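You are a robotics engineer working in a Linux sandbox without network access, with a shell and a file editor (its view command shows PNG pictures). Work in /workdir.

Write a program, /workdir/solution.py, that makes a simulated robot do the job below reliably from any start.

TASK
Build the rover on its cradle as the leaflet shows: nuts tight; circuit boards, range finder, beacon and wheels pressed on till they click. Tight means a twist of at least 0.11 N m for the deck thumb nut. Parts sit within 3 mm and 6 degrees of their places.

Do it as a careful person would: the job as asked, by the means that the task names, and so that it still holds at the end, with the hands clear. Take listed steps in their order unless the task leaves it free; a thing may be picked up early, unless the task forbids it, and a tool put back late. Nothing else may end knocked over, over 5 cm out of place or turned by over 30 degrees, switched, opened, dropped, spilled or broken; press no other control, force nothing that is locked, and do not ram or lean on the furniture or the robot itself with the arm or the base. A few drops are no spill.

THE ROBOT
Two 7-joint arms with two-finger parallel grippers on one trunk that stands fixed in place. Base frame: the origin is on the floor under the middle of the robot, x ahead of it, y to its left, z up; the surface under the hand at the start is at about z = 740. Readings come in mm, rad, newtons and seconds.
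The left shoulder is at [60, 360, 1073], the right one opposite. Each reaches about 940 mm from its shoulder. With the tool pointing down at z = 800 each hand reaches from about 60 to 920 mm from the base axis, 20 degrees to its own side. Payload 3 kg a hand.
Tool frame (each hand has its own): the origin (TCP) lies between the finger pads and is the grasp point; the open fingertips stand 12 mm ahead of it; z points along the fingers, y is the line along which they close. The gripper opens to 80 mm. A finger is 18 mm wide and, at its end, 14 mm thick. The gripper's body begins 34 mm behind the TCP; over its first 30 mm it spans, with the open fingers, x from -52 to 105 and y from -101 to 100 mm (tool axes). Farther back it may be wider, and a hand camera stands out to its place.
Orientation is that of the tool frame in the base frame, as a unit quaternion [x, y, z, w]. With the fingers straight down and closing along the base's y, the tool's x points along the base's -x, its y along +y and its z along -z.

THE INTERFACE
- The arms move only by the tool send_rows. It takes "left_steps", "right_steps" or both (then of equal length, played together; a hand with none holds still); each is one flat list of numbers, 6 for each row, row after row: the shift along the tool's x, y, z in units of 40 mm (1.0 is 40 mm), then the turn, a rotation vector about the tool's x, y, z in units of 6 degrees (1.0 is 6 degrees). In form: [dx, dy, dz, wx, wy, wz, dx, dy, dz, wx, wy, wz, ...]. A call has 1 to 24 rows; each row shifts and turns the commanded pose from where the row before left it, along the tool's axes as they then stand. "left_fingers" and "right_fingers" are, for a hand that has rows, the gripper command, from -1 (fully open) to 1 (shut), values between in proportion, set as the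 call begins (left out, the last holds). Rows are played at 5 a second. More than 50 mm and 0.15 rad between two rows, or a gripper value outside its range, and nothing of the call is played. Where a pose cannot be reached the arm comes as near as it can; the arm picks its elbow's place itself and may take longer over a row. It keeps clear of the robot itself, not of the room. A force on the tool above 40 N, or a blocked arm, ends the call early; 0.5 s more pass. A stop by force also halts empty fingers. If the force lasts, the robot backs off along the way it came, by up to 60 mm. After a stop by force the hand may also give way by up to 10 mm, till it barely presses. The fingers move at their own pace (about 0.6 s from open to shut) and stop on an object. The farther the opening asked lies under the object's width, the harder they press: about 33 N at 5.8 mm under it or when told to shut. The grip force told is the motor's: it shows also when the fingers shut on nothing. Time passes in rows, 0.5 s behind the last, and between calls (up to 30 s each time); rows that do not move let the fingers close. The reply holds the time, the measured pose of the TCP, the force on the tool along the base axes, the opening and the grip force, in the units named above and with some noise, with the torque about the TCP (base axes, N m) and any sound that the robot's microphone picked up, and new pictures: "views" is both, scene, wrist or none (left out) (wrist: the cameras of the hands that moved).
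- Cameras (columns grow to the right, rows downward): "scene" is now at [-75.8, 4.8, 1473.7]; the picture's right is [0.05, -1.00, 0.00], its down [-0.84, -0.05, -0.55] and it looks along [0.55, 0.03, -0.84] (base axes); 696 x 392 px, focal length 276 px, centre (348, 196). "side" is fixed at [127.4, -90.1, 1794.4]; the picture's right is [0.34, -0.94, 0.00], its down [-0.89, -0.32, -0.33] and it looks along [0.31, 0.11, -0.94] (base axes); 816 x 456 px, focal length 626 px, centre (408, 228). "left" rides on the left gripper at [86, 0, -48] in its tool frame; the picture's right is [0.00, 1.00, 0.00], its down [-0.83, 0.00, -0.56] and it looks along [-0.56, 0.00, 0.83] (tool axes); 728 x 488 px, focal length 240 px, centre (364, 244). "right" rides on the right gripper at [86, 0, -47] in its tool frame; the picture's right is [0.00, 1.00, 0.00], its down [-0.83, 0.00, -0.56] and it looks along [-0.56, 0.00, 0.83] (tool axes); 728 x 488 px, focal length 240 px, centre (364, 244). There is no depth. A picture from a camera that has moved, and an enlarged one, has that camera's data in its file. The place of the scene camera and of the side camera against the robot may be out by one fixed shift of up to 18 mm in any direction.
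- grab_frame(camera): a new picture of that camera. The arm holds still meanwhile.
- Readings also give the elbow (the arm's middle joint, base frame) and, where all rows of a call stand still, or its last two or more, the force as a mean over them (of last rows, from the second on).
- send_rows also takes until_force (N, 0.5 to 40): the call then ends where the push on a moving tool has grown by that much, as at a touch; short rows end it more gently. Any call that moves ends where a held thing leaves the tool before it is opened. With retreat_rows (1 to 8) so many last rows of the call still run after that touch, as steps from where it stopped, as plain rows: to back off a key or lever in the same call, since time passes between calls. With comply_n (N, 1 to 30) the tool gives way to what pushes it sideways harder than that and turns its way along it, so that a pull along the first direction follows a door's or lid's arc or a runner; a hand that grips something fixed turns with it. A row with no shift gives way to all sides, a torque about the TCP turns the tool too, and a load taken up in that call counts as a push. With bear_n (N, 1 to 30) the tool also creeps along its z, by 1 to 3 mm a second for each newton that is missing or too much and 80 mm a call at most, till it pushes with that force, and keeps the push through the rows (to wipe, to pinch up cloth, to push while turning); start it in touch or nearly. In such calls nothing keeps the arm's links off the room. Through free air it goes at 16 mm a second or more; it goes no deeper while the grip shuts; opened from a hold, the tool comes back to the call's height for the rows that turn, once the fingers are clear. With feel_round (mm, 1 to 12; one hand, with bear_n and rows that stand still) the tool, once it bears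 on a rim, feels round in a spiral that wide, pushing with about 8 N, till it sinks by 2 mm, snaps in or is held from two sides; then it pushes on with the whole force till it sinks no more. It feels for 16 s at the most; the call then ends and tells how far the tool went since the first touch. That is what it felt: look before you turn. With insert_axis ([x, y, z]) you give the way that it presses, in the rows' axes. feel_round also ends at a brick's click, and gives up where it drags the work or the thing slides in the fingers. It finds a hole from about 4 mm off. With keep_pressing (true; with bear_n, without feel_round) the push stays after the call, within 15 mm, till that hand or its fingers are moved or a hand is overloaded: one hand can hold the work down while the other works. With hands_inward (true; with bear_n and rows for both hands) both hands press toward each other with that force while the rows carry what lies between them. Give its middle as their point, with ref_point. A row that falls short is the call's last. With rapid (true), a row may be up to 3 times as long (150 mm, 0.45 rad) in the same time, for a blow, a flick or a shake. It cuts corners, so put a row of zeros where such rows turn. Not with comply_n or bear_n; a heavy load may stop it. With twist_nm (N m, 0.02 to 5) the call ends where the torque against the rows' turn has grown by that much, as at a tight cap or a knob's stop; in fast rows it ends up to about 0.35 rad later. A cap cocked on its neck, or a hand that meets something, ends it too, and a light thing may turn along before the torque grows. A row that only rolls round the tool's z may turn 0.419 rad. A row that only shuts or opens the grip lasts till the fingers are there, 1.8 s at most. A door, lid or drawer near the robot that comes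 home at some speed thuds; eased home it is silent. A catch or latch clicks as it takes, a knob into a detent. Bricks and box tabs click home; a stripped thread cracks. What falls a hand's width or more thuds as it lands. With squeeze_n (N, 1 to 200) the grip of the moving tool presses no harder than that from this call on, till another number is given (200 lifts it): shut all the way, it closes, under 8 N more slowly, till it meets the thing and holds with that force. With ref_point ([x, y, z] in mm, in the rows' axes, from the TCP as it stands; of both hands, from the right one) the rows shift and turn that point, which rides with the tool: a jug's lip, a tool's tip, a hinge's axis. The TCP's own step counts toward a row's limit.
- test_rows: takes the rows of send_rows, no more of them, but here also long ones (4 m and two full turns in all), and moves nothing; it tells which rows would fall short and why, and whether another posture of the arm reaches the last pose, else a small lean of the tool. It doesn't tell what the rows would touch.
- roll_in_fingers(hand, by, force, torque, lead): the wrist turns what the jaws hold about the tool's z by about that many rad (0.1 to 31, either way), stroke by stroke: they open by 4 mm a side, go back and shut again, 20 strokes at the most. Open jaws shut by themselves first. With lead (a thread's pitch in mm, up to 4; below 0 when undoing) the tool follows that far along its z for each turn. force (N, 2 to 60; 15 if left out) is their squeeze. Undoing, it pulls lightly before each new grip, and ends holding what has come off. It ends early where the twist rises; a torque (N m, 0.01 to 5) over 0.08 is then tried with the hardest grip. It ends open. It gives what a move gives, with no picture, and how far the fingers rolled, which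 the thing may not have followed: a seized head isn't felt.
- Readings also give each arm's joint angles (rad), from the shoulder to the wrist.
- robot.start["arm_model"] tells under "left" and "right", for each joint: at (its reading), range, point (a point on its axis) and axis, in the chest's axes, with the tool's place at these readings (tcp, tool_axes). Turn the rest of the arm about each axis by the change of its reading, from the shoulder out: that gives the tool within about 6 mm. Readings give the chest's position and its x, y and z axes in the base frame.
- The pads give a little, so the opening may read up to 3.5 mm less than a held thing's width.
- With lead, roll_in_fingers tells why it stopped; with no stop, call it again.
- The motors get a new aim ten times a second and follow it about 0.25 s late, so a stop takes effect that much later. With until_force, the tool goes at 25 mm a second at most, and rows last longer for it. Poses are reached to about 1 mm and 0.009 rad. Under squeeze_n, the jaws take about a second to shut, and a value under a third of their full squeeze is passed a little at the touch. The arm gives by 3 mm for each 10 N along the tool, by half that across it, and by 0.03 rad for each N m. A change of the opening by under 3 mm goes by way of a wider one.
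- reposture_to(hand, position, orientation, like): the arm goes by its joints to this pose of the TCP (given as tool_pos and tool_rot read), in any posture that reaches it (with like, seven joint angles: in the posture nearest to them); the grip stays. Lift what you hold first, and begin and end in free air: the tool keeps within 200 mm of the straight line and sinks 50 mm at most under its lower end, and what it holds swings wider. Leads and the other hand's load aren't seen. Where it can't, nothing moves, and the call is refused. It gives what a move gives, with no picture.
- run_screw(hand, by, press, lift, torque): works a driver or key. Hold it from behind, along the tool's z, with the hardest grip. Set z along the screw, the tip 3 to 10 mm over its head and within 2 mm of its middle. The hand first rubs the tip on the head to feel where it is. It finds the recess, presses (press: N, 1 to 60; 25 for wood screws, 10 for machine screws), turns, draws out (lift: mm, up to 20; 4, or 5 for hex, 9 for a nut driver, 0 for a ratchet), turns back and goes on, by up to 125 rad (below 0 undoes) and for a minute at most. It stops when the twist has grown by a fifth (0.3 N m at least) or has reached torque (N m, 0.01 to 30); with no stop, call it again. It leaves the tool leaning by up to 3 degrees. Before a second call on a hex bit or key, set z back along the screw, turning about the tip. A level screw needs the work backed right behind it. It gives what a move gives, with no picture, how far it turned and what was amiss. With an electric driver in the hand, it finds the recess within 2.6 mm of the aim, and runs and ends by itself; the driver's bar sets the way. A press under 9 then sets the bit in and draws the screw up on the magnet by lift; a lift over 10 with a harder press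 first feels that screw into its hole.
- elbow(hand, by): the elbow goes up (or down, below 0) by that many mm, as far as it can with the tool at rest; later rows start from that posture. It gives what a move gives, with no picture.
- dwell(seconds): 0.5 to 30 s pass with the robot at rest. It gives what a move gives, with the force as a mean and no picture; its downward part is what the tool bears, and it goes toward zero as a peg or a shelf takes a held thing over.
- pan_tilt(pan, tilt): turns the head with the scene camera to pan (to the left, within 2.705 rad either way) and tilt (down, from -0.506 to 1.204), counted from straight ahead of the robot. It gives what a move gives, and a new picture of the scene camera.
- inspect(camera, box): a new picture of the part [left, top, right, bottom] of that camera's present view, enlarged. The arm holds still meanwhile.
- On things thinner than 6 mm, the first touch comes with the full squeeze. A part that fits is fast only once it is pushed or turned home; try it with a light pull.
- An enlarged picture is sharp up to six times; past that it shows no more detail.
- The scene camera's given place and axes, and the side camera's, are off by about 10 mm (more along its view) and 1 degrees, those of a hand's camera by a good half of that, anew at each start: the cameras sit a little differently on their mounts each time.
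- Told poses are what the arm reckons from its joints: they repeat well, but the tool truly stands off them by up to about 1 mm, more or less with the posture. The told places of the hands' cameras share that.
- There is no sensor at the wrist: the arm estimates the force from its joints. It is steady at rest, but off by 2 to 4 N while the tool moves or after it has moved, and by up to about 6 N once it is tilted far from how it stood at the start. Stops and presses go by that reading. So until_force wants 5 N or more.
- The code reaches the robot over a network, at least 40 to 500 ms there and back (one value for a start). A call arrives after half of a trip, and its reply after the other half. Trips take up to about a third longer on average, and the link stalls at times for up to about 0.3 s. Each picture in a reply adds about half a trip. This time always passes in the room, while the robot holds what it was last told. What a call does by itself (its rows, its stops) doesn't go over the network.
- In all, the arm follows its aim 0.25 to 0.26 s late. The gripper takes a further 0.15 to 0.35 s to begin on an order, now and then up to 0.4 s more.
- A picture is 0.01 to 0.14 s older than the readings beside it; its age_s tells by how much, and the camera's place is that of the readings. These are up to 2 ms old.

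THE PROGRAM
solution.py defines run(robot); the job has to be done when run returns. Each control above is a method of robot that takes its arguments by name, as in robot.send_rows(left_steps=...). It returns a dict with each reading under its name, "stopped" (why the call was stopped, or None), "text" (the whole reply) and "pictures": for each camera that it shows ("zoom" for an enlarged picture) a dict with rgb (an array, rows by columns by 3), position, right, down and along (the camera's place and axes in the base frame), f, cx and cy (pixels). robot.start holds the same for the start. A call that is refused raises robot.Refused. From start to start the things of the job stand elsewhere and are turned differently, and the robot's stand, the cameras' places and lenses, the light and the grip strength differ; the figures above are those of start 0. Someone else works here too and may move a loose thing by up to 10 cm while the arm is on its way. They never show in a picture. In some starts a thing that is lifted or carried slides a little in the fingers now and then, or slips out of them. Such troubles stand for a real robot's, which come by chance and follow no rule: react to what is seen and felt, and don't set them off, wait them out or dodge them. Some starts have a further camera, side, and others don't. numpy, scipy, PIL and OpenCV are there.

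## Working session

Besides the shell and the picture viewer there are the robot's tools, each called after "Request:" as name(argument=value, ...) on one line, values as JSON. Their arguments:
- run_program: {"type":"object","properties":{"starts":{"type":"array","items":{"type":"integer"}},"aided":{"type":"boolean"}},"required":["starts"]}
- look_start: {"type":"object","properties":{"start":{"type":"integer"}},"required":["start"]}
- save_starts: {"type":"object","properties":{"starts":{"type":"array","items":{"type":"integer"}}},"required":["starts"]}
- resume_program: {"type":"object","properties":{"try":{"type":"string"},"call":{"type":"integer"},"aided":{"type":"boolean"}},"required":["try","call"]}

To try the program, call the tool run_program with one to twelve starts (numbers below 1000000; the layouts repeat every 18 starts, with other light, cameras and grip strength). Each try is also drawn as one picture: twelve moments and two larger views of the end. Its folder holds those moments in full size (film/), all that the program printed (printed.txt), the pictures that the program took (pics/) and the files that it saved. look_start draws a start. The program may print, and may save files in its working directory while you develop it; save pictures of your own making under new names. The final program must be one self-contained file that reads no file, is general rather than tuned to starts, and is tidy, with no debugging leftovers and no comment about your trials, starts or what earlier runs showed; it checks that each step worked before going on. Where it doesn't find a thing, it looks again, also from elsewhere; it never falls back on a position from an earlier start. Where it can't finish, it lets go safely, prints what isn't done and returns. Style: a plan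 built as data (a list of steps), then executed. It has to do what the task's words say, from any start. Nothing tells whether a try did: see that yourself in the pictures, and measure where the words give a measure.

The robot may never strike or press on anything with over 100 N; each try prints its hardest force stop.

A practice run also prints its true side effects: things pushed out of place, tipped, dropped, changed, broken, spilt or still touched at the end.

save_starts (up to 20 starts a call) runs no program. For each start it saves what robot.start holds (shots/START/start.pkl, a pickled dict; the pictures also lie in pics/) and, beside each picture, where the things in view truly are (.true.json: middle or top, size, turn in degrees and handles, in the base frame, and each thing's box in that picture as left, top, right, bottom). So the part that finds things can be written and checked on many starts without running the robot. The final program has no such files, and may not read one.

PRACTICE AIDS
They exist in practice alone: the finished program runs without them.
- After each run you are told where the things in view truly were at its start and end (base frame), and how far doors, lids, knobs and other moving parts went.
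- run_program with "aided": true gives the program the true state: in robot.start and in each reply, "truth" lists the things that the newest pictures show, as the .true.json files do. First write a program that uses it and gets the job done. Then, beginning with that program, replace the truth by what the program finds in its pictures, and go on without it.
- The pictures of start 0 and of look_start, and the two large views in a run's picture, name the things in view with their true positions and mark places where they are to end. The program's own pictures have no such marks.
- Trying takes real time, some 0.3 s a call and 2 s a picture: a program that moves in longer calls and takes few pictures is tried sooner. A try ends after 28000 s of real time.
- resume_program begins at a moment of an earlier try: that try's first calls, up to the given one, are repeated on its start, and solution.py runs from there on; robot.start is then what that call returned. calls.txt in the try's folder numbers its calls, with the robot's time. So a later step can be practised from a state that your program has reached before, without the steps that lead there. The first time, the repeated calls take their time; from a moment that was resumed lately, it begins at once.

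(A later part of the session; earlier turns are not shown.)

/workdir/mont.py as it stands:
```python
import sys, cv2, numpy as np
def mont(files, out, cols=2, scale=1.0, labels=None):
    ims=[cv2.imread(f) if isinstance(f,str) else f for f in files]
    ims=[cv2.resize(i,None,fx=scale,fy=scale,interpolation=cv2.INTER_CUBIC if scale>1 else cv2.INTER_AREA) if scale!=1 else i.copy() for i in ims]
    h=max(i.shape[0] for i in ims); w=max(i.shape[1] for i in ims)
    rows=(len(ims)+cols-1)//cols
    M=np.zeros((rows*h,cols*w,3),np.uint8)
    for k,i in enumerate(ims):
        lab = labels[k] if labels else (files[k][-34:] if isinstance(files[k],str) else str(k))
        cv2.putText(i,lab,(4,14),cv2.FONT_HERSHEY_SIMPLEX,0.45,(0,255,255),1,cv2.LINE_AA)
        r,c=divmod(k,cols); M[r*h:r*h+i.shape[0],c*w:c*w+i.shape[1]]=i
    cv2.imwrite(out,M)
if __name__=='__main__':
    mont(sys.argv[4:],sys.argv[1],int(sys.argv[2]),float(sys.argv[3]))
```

Request:
run_program(starts=[0,2,3,7,10,12,13,15,16,19,22,26])

```text
start 0: the program ran to its end; ended at 66 s after 52 calls; force stops 0; side effects: none; picture: runs/008_start0/film.png
truly, at the start (base frame, mm): gear motor middle [431.0, 156.0, 759.0], turned 87.0 degrees; gear motor middle [432.0, -155.0, 759.0], turned 93.0 degrees; battery pack middle [477.0, -234.0, 757.0], turned 169.0 degrees; deck spacer middle [319.0, 352.0, 746.0], turned -175.0 degrees; deck spacer middle [380.0, 305.0, 759.0], turned -37.0 degrees; deck spacer middle [322.0, 301.0, 759.0], turned -17.0 degrees; deck spacer middle [598.0, 347.0, 751.0], turned -179.0 degrees; rover deck middle [490.0, 262.0, 764.0], turned -90.0 degrees; deck thumb nut middle [492.0, -102.0, 754.0], turned 12.0 degrees; deck thumb nut middle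 [253.0, -28.0, 746.0], turned -141.0 degrees; deck thumb nut middle [576.0, -353.0, 750.0], turned -9.0 degrees; deck thumb nut middle [351.0, -89.0, 754.0], turned -149.0 degrees; rover controller middle [433.0, -436.0, 749.0], turned 55.0 degrees; motor shield middle [287.0, -134.0, 753.0], turned 159.0 degrees; range finder middle [272.0, 366.0, 761.0], turned -135.0 degrees; rover beacon middle [395.0, 97.0, 765.0], turned -116.0 degrees
truly, at the end (base frame, mm): gear motor middle [431.0, 156.0, 759.0], turned 87.0 degrees; gear motor middle [432.0, -155.0, 759.0], turned 93.0 degrees; battery pack middle [477.0, -234.0, 757.0], turned 169.0 degrees; deck spacer middle [319.0, 352.0, 746.0], turned -175.0 degrees; deck spacer middle [380.0, 305.0, 759.0], turned -37.0 degrees; deck spacer middle [322.0, 301.0, 759.0], turned -17.0 degrees; deck spacer middle [598.0, 347.0, 751.0], turned -179.0 degrees; rover deck middle [490.0, 262.0, 764.0], turned -90.0 degrees; deck thumb nut middle [492.0, -102.0, 754.0], turned 12.0 degrees; deck thumb nut middle [253.0, -28.0, 746.0], turned -141.0 degrees; deck thumb nut middle [576.0, -353.0, 750.0], turned -9.0 degrees; deck thumb nut middle [351.0, -89.0, 754.0], turned -149.0 degrees; rover controller middle [433.0, -436.0, 749.0], turned 55.0 degrees; motor shield middle [287.0, -134.0, 753.0], turned 159.0 degrees; range finder middle [272.0, 366.0, 761.0], turned -135.0 degrees; rover beacon middle [395.0, 97.0, 765.0], turned -116.0 degrees
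drift [ 0.6  0.  -0.5]
drift [ 0.2  0.1 -0.1]

start 2: the program ran to its end; ended at 91 s after 56 calls; force stops 0; side effects: none; picture: runs/008_start2/film.png
truly, at the start (base frame, mm): gear motor middle [581.0, 6.0, 759.0], turned 78.0 degrees; gear motor middle [582.0, -305.0, 759.0], turned 102.0 degrees; battery pack middle [757.0, -468.0, 756.0], turned 146.0 degrees; deck spacer middle [684.0, 236.0, 751.0], turned -134.0 degrees; deck spacer middle [407.0, -180.0, 751.0], turned -4.0 degrees; deck spacer middle [552.0, -260.0, 759.0], turned -118.0 degrees; deck spacer middle [400.0, -2.0, 751.0], turned -156.0 degrees; rover deck middle [640.0, 112.0, 764.0], turned -90.0 degrees; deck thumb nut middle [535.0, -398.0, 754.0], turned 115.0 degrees; deck thumb nut middle [403.0, -97.0, 746.0], turned -98.0 degrees; deck thumb nut middle [432.0, -426.0, 754.0], turned -174.0 degrees; deck thumb nut middle [589.0, -401.0, 754.0], turned 166.0 degrees; rover controller middle [488.0, -561.0, 749.0], turned -139.0 degrees; motor shield middle [649.0, -505.0, 753.0], turned 79.0 degrees; range finder middle [505.0, 87.0, 757.0], turned -146.0 degrees; rover beacon middle [432.0, -244.0, 765.0], turned 0.0 degrees
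truly, at the end (base frame, mm): gear motor middle [581.0, 6.0, 759.0], turned 78.0 degrees; gear motor middle [582.0, -305.0, 759.0], turned 102.0 degrees; battery pack middle [757.0, -468.0, 756.0], turned 146.0 degrees; deck spacer middle [684.0, 236.0, 751.0], turned -134.0 degrees; deck spacer middle [407.0, -180.0, 751.0], turned -4.0 degrees; deck spacer middle [552.0, -260.0, 759.0], turned -118.0 degrees; deck spacer middle [400.0, -2.0, 751.0], turned -156.0 degrees; rover deck middle [640.0, 112.0, 764.0], turned -90.0 degrees; deck thumb nut middle [535.0, -398.0, 754.0], turned 115.0 degrees; deck thumb nut middle [403.0, -97.0, 746.0], turned -98.0 degrees; deck thumb nut middle [432.0, -426.0, 754.0], turned -174.0 degrees; deck thumb nut middle [589.0, -401.0, 754.0], turned 166.0 degrees; rover controller middle [488.0, -561.0, 749.0], turned -139.0 degrees; motor shield middle [649.0, -505.0, 753.0], turned 79.0 degrees; range finder middle [505.0, 87.0, 757.0], turned -146.0 degrees; rover beacon middle [432.0, -244.0, 765.0], turned 0.0 degrees
drift [ 0.2 -0.2  0.1]
drift [-0.7  0.3  0.2]

start 3: the program ran to its end; ended at 76 s after 58 calls; force stops 0; side effects: none; picture: runs/008_start3/film.png
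truly, at the start (base frame, mm): gear motor middle [632.0, 156.0, 759.0], turned 84.0 degrees; gear motor middle [632.0, -156.0, 759.0], turned 97.0 degrees; battery pack middle [717.0, -383.0, 749.0], turned 11.0 degrees; deck spacer middle [458.0, 175.0, 751.0], turned 81.0 degrees; deck spacer middle [497.0, 297.0, 759.0], turned 10.0 degrees; deck spacer middle [602.0, 352.0, 746.0], turned 2.0 degrees; deck spacer middle [482.0, -9.0, 759.0], turned 50.0 degrees; rover deck middle [752.0, 305.0, 763.0], turned 103.0 degrees; deck thumb nut middle [623.0, -385.0, 746.0], turned 156.0 degrees; deck thumb nut middle [462.0, -242.0, 746.0], turned -20.0 degrees; deck thumb nut middle [835.0, -287.0, 746.0], turned -155.0 degrees; deck thumb nut middle [626.0, -200.0, 754.0], turned -59.0 degrees; rover controller middle [743.0, -222.0, 757.0], turned -21.0 degrees; motor shield middle [474.0, -298.0, 755.0], turned -84.0 degrees; range finder middle [531.0, -69.0, 769.0], turned 163.0 degrees; rover beacon middle [499.0, -168.0, 765.0], turned 28.0 degrees
truly, at the end (base frame, mm): gear motor middle [632.0, 156.0, 759.0], turned 84.0 degrees; gear motor middle [632.0, -156.0, 759.0], turned 97.0 degrees; battery pack middle [717.0, -383.0, 749.0], turned 11.0 degrees; deck spacer middle [458.0, 175.0, 751.0], turned 81.0 degrees; deck spacer middle [497.0, 297.0, 759.0], turned 10.0 degrees; deck spacer middle [602.0, 352.0, 746.0], turned 2.0 degrees; deck spacer middle [482.0, -9.0, 759.0], turned 50.0 degrees; rover deck middle [752.0, 305.0, 763.0], turned 103.0 degrees; deck thumb nut middle [623.0, -385.0, 746.0], turned 156.0 degrees; deck thumb nut middle [462.0, -242.0, 746.0], turned -20.0 degrees; deck thumb nut middle [835.0, -287.0, 746.0], turned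 -155.0 degrees; deck thumb nut middle [626.0, -200.0, 754.0], turned -59.0 degrees; rover controller middle [743.0, -222.0, 757.0], turned -21.0 degrees; motor shield middle [474.0, -298.0, 755.0], turned -84.0 degrees; range finder middle [531.0, -69.0, 769.0], turned 163.0 degrees; rover beacon middle [499.0, -168.0, 765.0], turned 28.0 degrees
drift [ 0.3 -0.2 -0.2]
drift [ 0.  -0.1  0.1]

start 7: the program ran to its end; ended at 81 s after 58 calls; force stops 0; side effects: none; picture: runs/008_start7/film.png
truly, at the start (base frame, mm): gear motor middle [581.0, 156.0, 759.0], turned 78.0 degrees; gear motor middle [582.0, -155.0, 759.0], turned 101.0 degrees; battery pack middle [665.0, -271.0, 757.0], turned -166.0 degrees; deck spacer middle [417.0, 4.0, 746.0], turned 89.0 degrees; deck spacer middle [568.0, 223.0, 759.0], turned 136.0 degrees; deck spacer middle [476.0, 384.0, 751.0], turned 169.0 degrees; deck spacer middle [767.0, -12.0, 751.0], turned -134.0 degrees; rover deck middle [693.0, 292.0, 764.0], turned 81.0 degrees; deck thumb nut middle [517.0, -365.0, 746.0], turned -2.0 degrees; deck thumb nut middle [408.0, -246.0, 746.0], turned 30.0 degrees; deck thumb nut middle [544.0, -79.0, 754.0], turned 140.0 degrees; deck thumb nut middle [506.0, 15.0, 754.0], turned 94.0 degrees; rover controller middle [812.0, -307.0, 749.0], turned -172.0 degrees; motor shield middle [651.0, -391.0, 749.0], turned 154.0 degrees; range finder middle [575.0, -252.0, 769.0], turned 150.0 degrees; rover beacon middle [447.0, -93.0, 765.0], turned 6.0 degrees
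truly, at the end (base frame, mm): gear motor middle [581.0, 156.0, 759.0], turned 78.0 degrees; gear motor middle [582.0, -155.0, 759.0], turned 101.0 degrees; battery pack middle [665.0, -271.0, 757.0], turned -166.0 degrees; deck spacer middle [417.0, 4.0, 746.0], turned 89.0 degrees; deck spacer middle [568.0, 223.0, 759.0], turned 136.0 degrees; deck spacer middle [476.0, 384.0, 751.0], turned 169.0 degrees; deck spacer middle [767.0, -12.0, 751.0], turned -134.0 degrees; rover deck middle [693.0, 292.0, 764.0], turned 81.0 degrees; deck thumb nut middle [517.0, -365.0, 746.0], turned -2.0 degrees; deck thumb nut middle [408.0, -246.0, 746.0], turned 30.0 degrees; deck thumb nut middle [544.0, -79.0, 754.0], turned 140.0 degrees; deck thumb nut middle [506.0, 15.0, 754.0], turned 94.0 degrees; rover controller middle [812.0, -307.0, 749.0], turned -172.0 degrees; motor shield middle [651.0, -391.0, 749.0], turned 154.0 degrees; range finder middle [575.0, -252.0, 769.0], turned 150.0 degrees; rover beacon middle [447.0, -93.0, 765.0], turned 6.0 degrees
drift [ 0.3 -0.3 -0.5]
drift [0.2 0.4 0.3]

start 10: the program ran to its end; ended at 86 s after 58 calls; force stops 0; side effects: none; picture: runs/008_start10/film.png
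truly, at the start (base frame, mm): gear motor middle [581.0, 156.0, 759.0], turned 81.0 degrees; gear motor middle [582.0, -155.0, 759.0], turned 99.0 degrees; battery pack middle [781.0, -315.0, 754.0], turned -51.0 degrees; deck spacer middle [682.0, 109.0, 759.0], turned 160.0 degrees; deck spacer middle [742.0, 66.0, 759.0], turned -107.0 degrees; deck spacer middle [515.0, 93.0, 759.0], turned 90.0 degrees; deck spacer middle [764.0, 187.0, 746.0], turned -92.0 degrees; rover deck middle [636.0, 274.0, 764.0], turned 83.0 degrees; deck thumb nut middle [483.0, 120.0, 754.0], turned 45.0 degrees; deck thumb nut middle [613.0, 110.0, 754.0], turned -165.0 degrees; deck thumb nut middle [571.0, 86.0, 754.0], turned -19.0 degrees; deck thumb nut middle [640.0, -274.0, 754.0], turned -102.0 degrees; rover controller middle [640.0, -382.0, 753.0], turned -146.0 degrees; motor shield middle [506.0, -384.0, 749.0], turned 101.0 degrees; range finder middle [437.0, -115.0, 769.0], turned -1.0 degrees; rover beacon middle [529.0, -112.0, 765.0], turned -21.0 degrees
truly, at the end (base frame, mm): gear motor middle [581.0, 156.0, 759.0], turned 81.0 degrees; gear motor middle [582.0, -155.0, 759.0], turned 99.0 degrees; battery pack middle [781.0, -315.0, 754.0], turned -51.0 degrees; deck spacer middle [682.0, 109.0, 759.0], turned 160.0 degrees; deck spacer middle [742.0, 66.0, 759.0], turned -107.0 degrees; deck spacer middle [515.0, 93.0, 759.0], turned 90.0 degrees; deck spacer middle [764.0, 187.0, 746.0], turned -92.0 degrees; rover deck middle [636.0, 274.0, 764.0], turned 83.0 degrees; deck thumb nut middle [483.0, 120.0, 754.0], turned 45.0 degrees; deck thumb nut middle [613.0, 110.0, 754.0], turned -165.0 degrees; deck thumb nut middle [571.0, 86.0, 754.0],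 turned -19.0 degrees; deck thumb nut middle [640.0, -274.0, 754.0], turned -102.0 degrees; rover controller middle [640.0, -382.0, 753.0], turned -146.0 degrees; motor shield middle [506.0, -384.0, 749.0], turned 101.0 degrees; range finder middle [437.0, -115.0, 769.0], turned -1.0 degrees; rover beacon middle [529.0, -112.0, 765.0], turned -21.0 degrees
drift [-0.2  0.1  0.1]
drift [-0.1  0.1  0.1]

start 12: the program ran to its end; ended at 95 s after 56 calls; force stops 0; side effects: none; picture: runs/008_start12/film.png
truly, at the start (base frame, mm): gear motor middle [482.0, 106.0, 759.0], turned 76.0 degrees; gear motor middle [482.0, -206.0, 759.0], turned 103.0 degrees; battery pack middle [622.0, -265.0, 757.0], turned -131.0 degrees; deck spacer middle [405.0, -2.0, 759.0], turned 85.0 degrees; deck spacer middle [413.0, 90.0, 759.0], turned 161.0 degrees; deck spacer middle [303.0, 205.0, 751.0], turned -122.0 degrees; deck spacer middle [640.0, 127.0, 759.0], turned -28.0 degrees; rover deck middle [540.0, 212.0, 764.0], turned -90.0 degrees; deck thumb nut middle [611.0, 36.0, 754.0], turned 60.0 degrees; deck thumb nut middle [433.0, -480.0, 746.0], turned -171.0 degrees; deck thumb nut middle [425.0, -403.0, 750.0], turned 6.0 degrees; deck thumb nut middle [329.0, -456.0, 746.0], turned 167.0 degrees; rover controller middle [372.0, -163.0, 757.0], turned -68.0 degrees; motor shield middle [636.0, -375.0, 756.0], turned 28.0 degrees; range finder middle [313.0, -40.0, 761.0], turned -124.0 degrees; rover beacon middle [423.0, -261.0, 765.0], turned 37.0 degrees
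truly, at the end (base frame, mm): gear motor middle [482.0, 106.0, 759.0], turned 76.0 degrees; gear motor middle [482.0, -206.0, 759.0], turned 103.0 degrees; battery pack middle [622.0, -265.0, 757.0], turned -131.0 degrees; deck spacer middle [405.0, -2.0, 759.0], turned 85.0 degrees; deck spacer middle [413.0, 90.0, 759.0], turned 161.0 degrees; deck spacer middle [303.0, 205.0, 751.0], turned -122.0 degrees; deck spacer middle [640.0, 127.0, 759.0], turned -28.0 degrees; rover deck middle [540.0, 212.0, 764.0], turned -90.0 degrees; deck thumb nut middle [611.0, 36.0, 754.0], turned 60.0 degrees; deck thumb nut middle [433.0, -480.0, 746.0], turned -171.0 degrees; deck thumb nut middle [425.0, -403.0, 750.0], turned 6.0 degrees; deck thumb nut middle [329.0, -456.0, 746.0], turned 167.0 degrees; rover controller middle [372.0, -163.0, 757.0], turned -68.0 degrees; motor shield middle [636.0, -375.0, 756.0], turned 28.0 degrees; range finder middle [313.0, -40.0, 761.0], turned -124.0 degrees; rover beacon middle [423.0, -261.0, 765.0], turned 37.0 degrees
drift [0.2 0.  0. ]
drift [0.3 0.2 0.1]

start 13: the program ran to its end; ended at 77 s after 56 calls; force stops 0; side effects: none; picture: runs/008_start13/film.png
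truly, at the start (base frame, mm): gear motor middle [481.0, 156.0, 759.0], turned 73.0 degrees; gear motor middle [482.0, -155.0, 759.0], turned 106.0 degrees; battery pack middle [656.0, -286.0, 757.0], turned 22.0 degrees; deck spacer middle [447.0, 367.0, 751.0], turned -67.0 degrees; deck spacer middle [424.0, 297.0, 759.0], turned 123.0 degrees; deck spacer middle [398.0, 131.0, 759.0], turned 151.0 degrees; deck spacer middle [342.0, 156.0, 759.0], turned 123.0 degrees; rover deck middle [611.0, 299.0, 761.0], turned -87.0 degrees; deck thumb nut middle [321.0, 103.0, 748.0], turned 160.0 degrees; deck thumb nut middle [547.0, 86.0, 754.0], turned 157.0 degrees; deck thumb nut middle [332.0, -196.0, 754.0], turned -171.0 degrees; deck thumb nut middle [347.0, -266.0, 754.0], turned -90.0 degrees; rover controller middle [398.0, -432.0, 749.0], turned 18.0 degrees; motor shield middle [490.0, -348.0, 755.0], turned -23.0 degrees; range finder middle [481.0, -263.0, 769.0], turned 134.0 degrees; rover beacon middle [467.0, 240.0, 765.0], turned -167.0 degrees
truly, at the end (base frame, mm): gear motor middle [481.0, 156.0, 759.0], turned 73.0 degrees; gear motor middle [482.0, -155.0, 759.0], turned 106.0 degrees; battery pack middle [656.0, -286.0, 757.0], turned 22.0 degrees; deck spacer middle [447.0, 367.0, 751.0], turned -67.0 degrees; deck spacer middle [424.0, 297.0, 759.0], turned 123.0 degrees; deck spacer middle [398.0, 131.0, 759.0], turned 151.0 degrees; deck spacer middle [342.0, 156.0, 759.0], turned 123.0 degrees; rover deck middle [611.0, 299.0, 761.0], turned -87.0 degrees; deck thumb nut middle [321.0, 103.0, 748.0], turned 160.0 degrees; deck thumb nut middle [547.0, 86.0, 754.0], turned 157.0 degrees; deck thumb nut middle [332.0, -196.0,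 754.0], turned -171.0 degrees; deck thumb nut middle [347.0, -266.0, 754.0], turned -90.0 degrees; rover controller middle [398.0, -432.0, 749.0], turned 18.0 degrees; motor shield middle [490.0, -348.0, 755.0], turned -23.0 degrees; range finder middle [481.0, -263.0, 769.0], turned 134.0 degrees; rover beacon middle [467.0, 240.0, 765.0], turned -167.0 degrees
drift [ 0.3  0.  -1. ]
drift [ 0.  -0.2  0. ]

start 15: the program ran to its end; ended at 78 s after 56 calls; force stops 0; side effects: none; picture: runs/008_start15/film.png
truly, at the start (base frame, mm): gear motor middle [531.0, 156.0, 759.0], turned 91.0 degrees; gear motor middle [532.0, -155.0, 759.0], turned 90.0 degrees; battery pack middle [497.0, -388.0, 749.0], turned -171.0 degrees; deck spacer middle [389.0, 327.0, 759.0], turned 47.0 degrees; deck spacer middle [474.0, 259.0, 759.0], turned 134.0 degrees; deck spacer middle [646.0, 77.0, 759.0], turned -180.0 degrees; deck spacer middle [689.0, 107.0, 759.0], turned 161.0 degrees; rover deck middle [590.0, 262.0, 764.0], turned -90.0 degrees; deck thumb nut middle [553.0, -79.0, 754.0], turned 11.0 degrees; deck thumb nut middle [442.0, -100.0, 754.0], turned 114.0 degrees; deck thumb nut middle [610.0, -102.0, 754.0], turned 104.0 degrees; deck thumb nut middle [611.0, -194.0, 754.0], turned 95.0 degrees; rover controller middle [386.0, -226.0, 757.0], turned 10.0 degrees; motor shield middle [569.0, -261.0, 757.0], turned -131.0 degrees; range finder middle [358.0, -12.0, 749.0], turned -124.0 degrees; rover beacon middle [499.0, -206.0, 765.0], turned 52.0 degrees
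truly, at the end (base frame, mm): gear motor middle [531.0, 156.0, 759.0], turned 91.0 degrees; gear motor middle [532.0, -155.0, 759.0], turned 90.0 degrees; battery pack middle [497.0, -388.0, 749.0], turned -171.0 degrees; deck spacer middle [389.0, 327.0, 759.0], turned 47.0 degrees; deck spacer middle [474.0, 259.0, 759.0], turned 134.0 degrees; deck spacer middle [646.0, 77.0, 759.0], turned -180.0 degrees; deck spacer middle [689.0, 107.0, 759.0], turned 161.0 degrees; rover deck middle [590.0, 262.0, 764.0], turned -90.0 degrees; deck thumb nut middle [553.0, -79.0, 754.0], turned 11.0 degrees; deck thumb nut middle [442.0, -100.0, 754.0], turned 114.0 degrees; deck thumb nut middle [610.0, -102.0, 754.0], turned 104.0 degrees; deck thumb nut middle [611.0, -194.0, 754.0], turned 95.0 degrees; rover controller middle [386.0, -226.0, 757.0], turned 10.0 degrees; motor shield middle [569.0, -261.0, 757.0], turned -131.0 degrees; range finder middle [358.0, -12.0, 749.0], turned -124.0 degrees; rover beacon middle [499.0, -206.0, 765.0], turned 52.0 degrees
drift [ 0.1 -0.1  0.1]
drift [ 0.4  0.2 -0.2]

start 16: the program ran to its end; ended at 88 s after 58 calls; force stops 0; side effects: none; picture: runs/008_start16/film.png
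truly, at the start (base frame, mm): gear motor middle [531.0, 106.0, 759.0], turned 90.0 degrees; gear motor middle [532.0, -205.0, 759.0], turned 91.0 degrees; battery pack middle [559.0, -278.0, 757.0], turned 143.0 degrees; deck spacer middle [349.0, 205.0, 751.0], turned -130.0 degrees; deck spacer middle [386.0, -101.0, 759.0], turned -72.0 degrees; deck spacer middle [713.0, 32.0, 746.0], turned -103.0 degrees; deck spacer middle [550.0, 66.0, 759.0], turned -58.0 degrees; rover deck middle [590.0, 212.0, 764.0], turned -90.0 degrees; deck thumb nut middle [372.0, 1.0, 748.0], turned -153.0 degrees; deck thumb nut middle [642.0, -403.0, 750.0], turned -113.0 degrees; deck thumb nut middle [457.0, -32.0, 754.0], turned -70.0 degrees; deck thumb nut middle [390.0, -181.0, 754.0], turned -67.0 degrees; rover controller middle [412.0, -251.0, 757.0], turned 141.0 degrees; motor shield middle [466.0, -503.0, 749.0], turned -112.0 degrees; range finder middle [636.0, -142.0, 769.0], turned 81.0 degrees; rover beacon middle [450.0, 57.0, 765.0], turned 0.0 degrees
truly, at the end (base frame, mm): gear motor middle [531.0, 106.0, 759.0], turned 90.0 degrees; gear motor middle [532.0, -205.0, 759.0], turned 91.0 degrees; battery pack middle [559.0, -278.0, 757.0], turned 143.0 degrees; deck spacer middle [349.0, 205.0, 751.0], turned -130.0 degrees; deck spacer middle [386.0, -101.0, 759.0], turned -72.0 degrees; deck spacer middle [713.0, 32.0, 746.0], turned -103.0 degrees; deck spacer middle [550.0, 66.0, 759.0], turned -58.0 degrees; rover deck middle [590.0, 212.0, 764.0], turned -90.0 degrees; deck thumb nut middle [372.0, 1.0, 748.0], turned -153.0 degrees; deck thumb nut middle [642.0, -403.0, 750.0], turned -113.0 degrees; deck thumb nut middle [457.0, -32.0,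 754.0], turned -70.0 degrees; deck thumb nut middle [390.0, -181.0, 754.0], turned -67.0 degrees; rover controller middle [412.0, -251.0, 757.0], turned 141.0 degrees; motor shield middle [466.0, -503.0, 749.0], turned -112.0 degrees; range finder middle [636.0, -142.0, 769.0], turned 81.0 degrees; rover beacon middle [450.0, 57.0, 765.0], turned 0.0 degrees
drift [ 0.4 -0.1 -0.1]
drift [-0.3  0.2 -0.1]

start 19: the program ran to its end; ended at 80 s after 56 calls; force stops 0; side effects: none; picture: runs/008_start19/film.png
truly, at the start (base frame, mm): gear motor middle [631.0, 106.0, 759.0], turned 88.0 degrees; gear motor middle [632.0, -205.0, 759.0], turned 92.0 degrees; battery pack middle [677.0, -257.0, 757.0], turned 5.0 degrees; deck spacer middle [488.0, 329.0, 751.0], turned 58.0 degrees; deck spacer middle [544.0, 101.0, 759.0], turned 86.0 degrees; deck spacer middle [812.0, 8.0, 751.0], turned -31.0 degrees; deck spacer middle [463.0, -101.0, 751.0], turned 118.0 degrees; rover deck middle [690.0, 212.0, 764.0], turned -90.0 degrees; deck thumb nut middle [633.0, -428.0, 746.0], turned -167.0 degrees; deck thumb nut middle [747.0, -260.0, 754.0], turned -85.0 degrees; deck thumb nut middle [482.0, -210.0, 754.0], turned 129.0 degrees; deck thumb nut middle [483.0, -285.0, 754.0], turned -24.0 degrees; rover controller middle [552.0, -465.0, 749.0], turned -81.0 degrees; motor shield middle [533.0, -95.0, 759.0], turned 179.0 degrees; range finder middle [586.0, 43.0, 769.0], turned 95.0 degrees; rover beacon middle [553.0, 210.0, 765.0], turned 86.0 degrees
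truly, at the end (base frame, mm): gear motor middle [631.0, 106.0, 759.0], turned 88.0 degrees; gear motor middle [632.0, -205.0, 759.0], turned 92.0 degrees; battery pack middle [677.0, -257.0, 757.0], turned 5.0 degrees; deck spacer middle [488.0, 329.0, 751.0], turned 58.0 degrees; deck spacer middle [544.0, 101.0, 759.0], turned 86.0 degrees; deck spacer middle [812.0, 8.0, 751.0], turned -31.0 degrees; deck spacer middle [463.0, -101.0, 751.0], turned 118.0 degrees; rover deck middle [690.0, 212.0, 764.0], turned -90.0 degrees; deck thumb nut middle [633.0, -428.0, 746.0], turned -167.0 degrees; deck thumb nut middle [747.0, -260.0, 754.0], turned -85.0 degrees; deck thumb nut middle [482.0, -210.0, 754.0], turned 129.0 degrees; deck thumb nut middle [483.0, -285.0, 754.0], turned -24.0 degrees; rover controller middle [552.0, -465.0, 749.0], turned -81.0 degrees; motor shield middle [533.0, -95.0, 759.0], turned 179.0 degrees; range finder middle [586.0, 43.0, 769.0], turned 95.0 degrees; rover beacon middle [553.0, 210.0, 765.0], turned 86.0 degrees
drift [ 0.2 -0.3  0. ]
drift [ 0.2  0.3 -0.2]

start 22: the program ran to its end; ended at 88 s after 52 calls; force stops 0; side effects: none; picture: runs/008_start22/film.png
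truly, at the start (base frame, mm): gear motor middle [481.0, 6.0, 759.0], turned 83.0 degrees; gear motor middle [482.0, -305.0, 759.0], turned 96.0 degrees; battery pack middle [592.0, -455.0, 757.0], turned -19.0 degrees; deck spacer middle [312.0, -12.0, 751.0], turned 93.0 degrees; deck spacer middle [356.0, 7.0, 759.0], turned -85.0 degrees; deck spacer middle [319.0, -209.0, 751.0], turned 112.0 degrees; deck spacer middle [483.0, -44.0, 759.0], turned -62.0 degrees; rover deck middle [615.0, 146.0, 761.0], turned 96.0 degrees; deck thumb nut middle [407.0, -257.0, 754.0], turned 39.0 degrees; deck thumb nut middle [451.0, -578.0, 746.0], turned 168.0 degrees; deck thumb nut middle [609.0, -243.0, 754.0], turned -158.0 degrees; deck thumb nut middle [550.0, -230.0, 754.0], turned -21.0 degrees; rover controller middle [340.0, -396.0, 757.0], turned -22.0 degrees; motor shield middle [457.0, -508.0, 753.0], turned 160.0 degrees; range finder middle [402.0, -56.0, 769.0], turned -175.0 degrees; rover beacon middle [347.0, 46.0, 765.0], turned 98.0 degrees
truly, at the end (base frame, mm): gear motor middle [481.0, 6.0, 759.0], turned 83.0 degrees; gear motor middle [482.0, -305.0, 759.0], turned 96.0 degrees; battery pack middle [592.0, -455.0, 757.0], turned -19.0 degrees; deck spacer middle [312.0, -12.0, 751.0], turned 93.0 degrees; deck spacer middle [356.0, 7.0, 759.0], turned -85.0 degrees; deck spacer middle [319.0, -209.0, 751.0], turned 112.0 degrees; deck spacer middle [483.0, -44.0, 759.0], turned -62.0 degrees; rover deck middle [615.0, 146.0, 761.0], turned 96.0 degrees; deck thumb nut middle [407.0, -257.0, 754.0], turned 39.0 degrees; deck thumb nut middle [451.0, -578.0, 746.0], turned 168.0 degrees; deck thumb nut middle [609.0, -243.0, 754.0],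 turned -158.0 degrees; deck thumb nut middle [550.0, -230.0, 754.0], turned -21.0 degrees; rover controller middle [340.0, -396.0, 757.0], turned -22.0 degrees; motor shield middle [457.0, -508.0, 753.0], turned 160.0 degrees; range finder middle [402.0, -56.0, 769.0], turned -175.0 degrees; rover beacon middle [347.0, 46.0, 765.0], turned 98.0 degrees
drift [ 0.1 -0.1 -0.1]
drift [ 0.4  0.1 -0.5]

start 26: the program ran to its end; ended at 84 s after 56 calls; force stops 0; side effects: none; picture: runs/008_start26/film.png
truly, at the start (base frame, mm): gear motor middle [531.0, 106.0, 759.0], turned 82.0 degrees; gear motor middle [532.0, -205.0, 759.0], turned 97.0 degrees; battery pack middle [600.0, -290.0, 757.0], turned 74.0 degrees; deck spacer middle [443.0, 303.0, 751.0], turned 156.0 degrees; deck spacer middle [369.0, 5.0, 751.0], turned 97.0 degrees; deck spacer middle [369.0, -21.0, 746.0], turned 90.0 degrees; deck spacer middle [691.0, 129.0, 759.0], turned -49.0 degrees; rover deck middle [607.0, 230.0, 764.0], turned 75.0 degrees; deck thumb nut middle [498.0, 41.0, 754.0], turned 119.0 degrees; deck thumb nut middle [407.0, -290.0, 754.0], turned -80.0 degrees; deck thumb nut middle [369.0, -165.0, 746.0], turned -163.0 degrees; deck thumb nut middle [388.0, -243.0, 754.0], turned -88.0 degrees; rover controller middle [600.0, -436.0, 749.0], turned -163.0 degrees; motor shield middle [502.0, -347.0, 757.0], turned 21.0 degrees; range finder middle [575.0, -148.0, 769.0], turned -124.0 degrees; rover beacon middle [393.0, 194.0, 765.0], turned 123.0 degrees
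truly, at the end (base frame, mm): gear motor middle [531.0, 106.0, 759.0], turned 82.0 degrees; gear motor middle [532.0, -205.0, 759.0], turned 97.0 degrees; battery pack middle [600.0, -290.0, 757.0], turned 74.0 degrees; deck spacer middle [443.0, 303.0, 751.0], turned 156.0 degrees; deck spacer middle [369.0, 5.0, 751.0], turned 97.0 degrees; deck spacer middle [369.0, -21.0, 746.0], turned 90.0 degrees; deck spacer middle [691.0, 129.0, 759.0], turned -49.0 degrees; rover deck middle [607.0, 230.0, 764.0], turned 75.0 degrees; deck thumb nut middle [498.0, 41.0, 754.0], turned 119.0 degrees; deck thumb nut middle [407.0, -290.0, 754.0], turned -80.0 degrees; deck thumb nut middle [369.0, -165.0, 746.0], turned -163.0 degrees; deck thumb nut middle [388.0, -243.0, 754.0], turned -88.0 degrees; rover controller middle [600.0, -436.0, 749.0], turned -163.0 degrees; motor shield middle [502.0, -347.0, 757.0], turned 21.0 degrees; range finder middle [575.0, -148.0, 769.0], turned -124.0 degrees; rover beacon middle [393.0, 194.0, 765.0], turned 123.0 degrees
drift [ 0.2 -0.1 -0.3]
drift [ 0.1  0.1 -0.1]
```

```bash
cd /workdir; ls runs/008_start2/my | grep png | tr '\n' ' '; python3 mont.py v/a.png 4 0.6 runs/008_start2/my/finger_left0.png runs/008_start2/my/finger_left1.png runs/008_start2/my/home_left.png runs/008_start2/my/home_right.png runs/008_start2/my/tile_left[0-3].png runs/008_start2/my/tile_right[0-3].png; cat dev/layouts.py
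```

```text
chassis_left.png chassis_right.png close_B1_right.png close_C7_right.png close_D4_left.png close_F5_left.png close_M0_left.png close_M0_right.png close_S8_right.png close_b9_right.png close_n4_right.png close_n6_right.png close_s2_left.png close_s2_right.png finger_left0.png finger_left1.png finger_right0.png finger_right1.png home_left.png home_right.png tile_left0.png tile_left1.png tile_left2.png tile_left3.png tile_right0.png tile_right1.png tile_right2.png tile_right3.png import json,glob,numpy as np
SH={'gear motor':'M','battery pack':'B','deck spacer':'s','deck thumb nut':'n','rover deck':'D','rover controller':'C','motor shield':'S','range finder':'F','rover beacon':'b'}
def layout(n):
    out=[]
    for f in glob.glob(f'/workdir/shots/{n}/pics/*.true.json'):
        for t in json.load(open(f))['things']:
            if t['name'] in SH and not any(o['name']==t['name'] and o['centre']==t['centre'] for o in out): out.append(t)
    return sorted(out,key=lambda t:(list(SH).index(t['name']),-t['centre'][1]))
if __name__=='__main__':
  for n in range(18):
    print(n,' '.join(f"{SH[t['name']]}({t['centre'][0]:.0f},{t['centre'][1]:.0f},{t['centre'][2]-700:.0f}"+(f" y{t['yaw']:.0f}" if SH[t['name']] in 'DCSF' or (SH[t['name']] in 'sn' and t['tilt']>3) else '')+(f" t{t['tilt']}" if t['tilt']>0 and t['name']!='gear motor' else '')+')' for t in layout(n)))
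```

View /workdir/v/a.png

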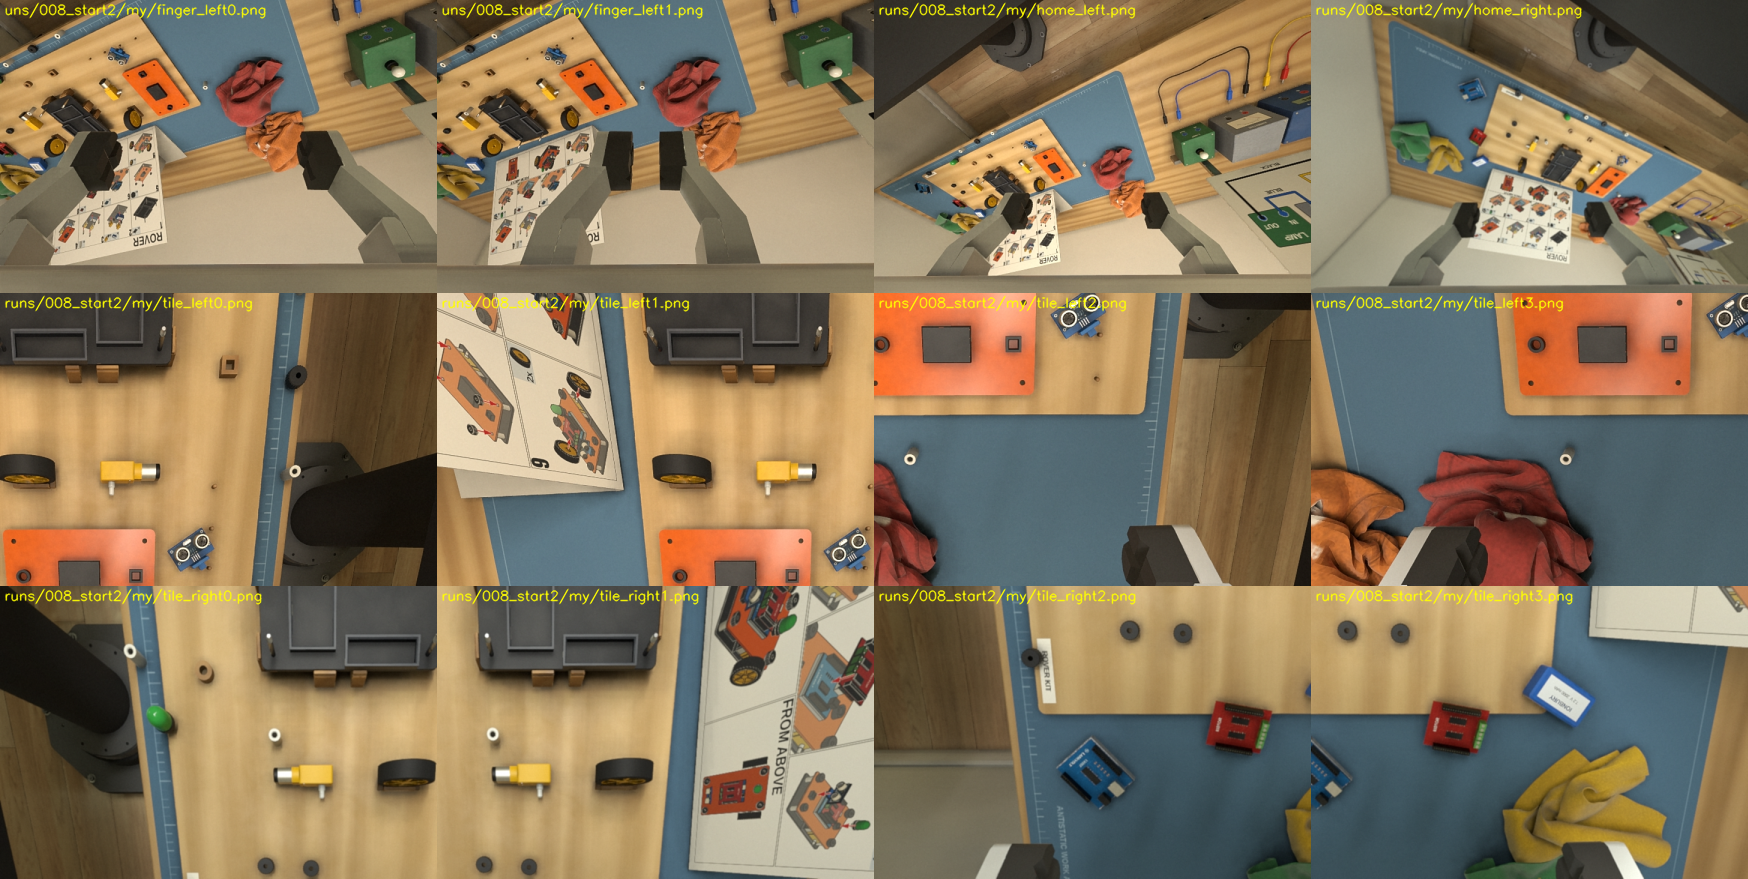

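```bash
cd /workdir; python3 mont.py v/a.png 4 0.6 runs/008_start*/my/tile_right2.png; python3 mont.py v/b.png 6 0.4 runs/008_start*/my/finger_left1.png runs/008_start*/my/finger_right0.png
```

```text
(no output)
```

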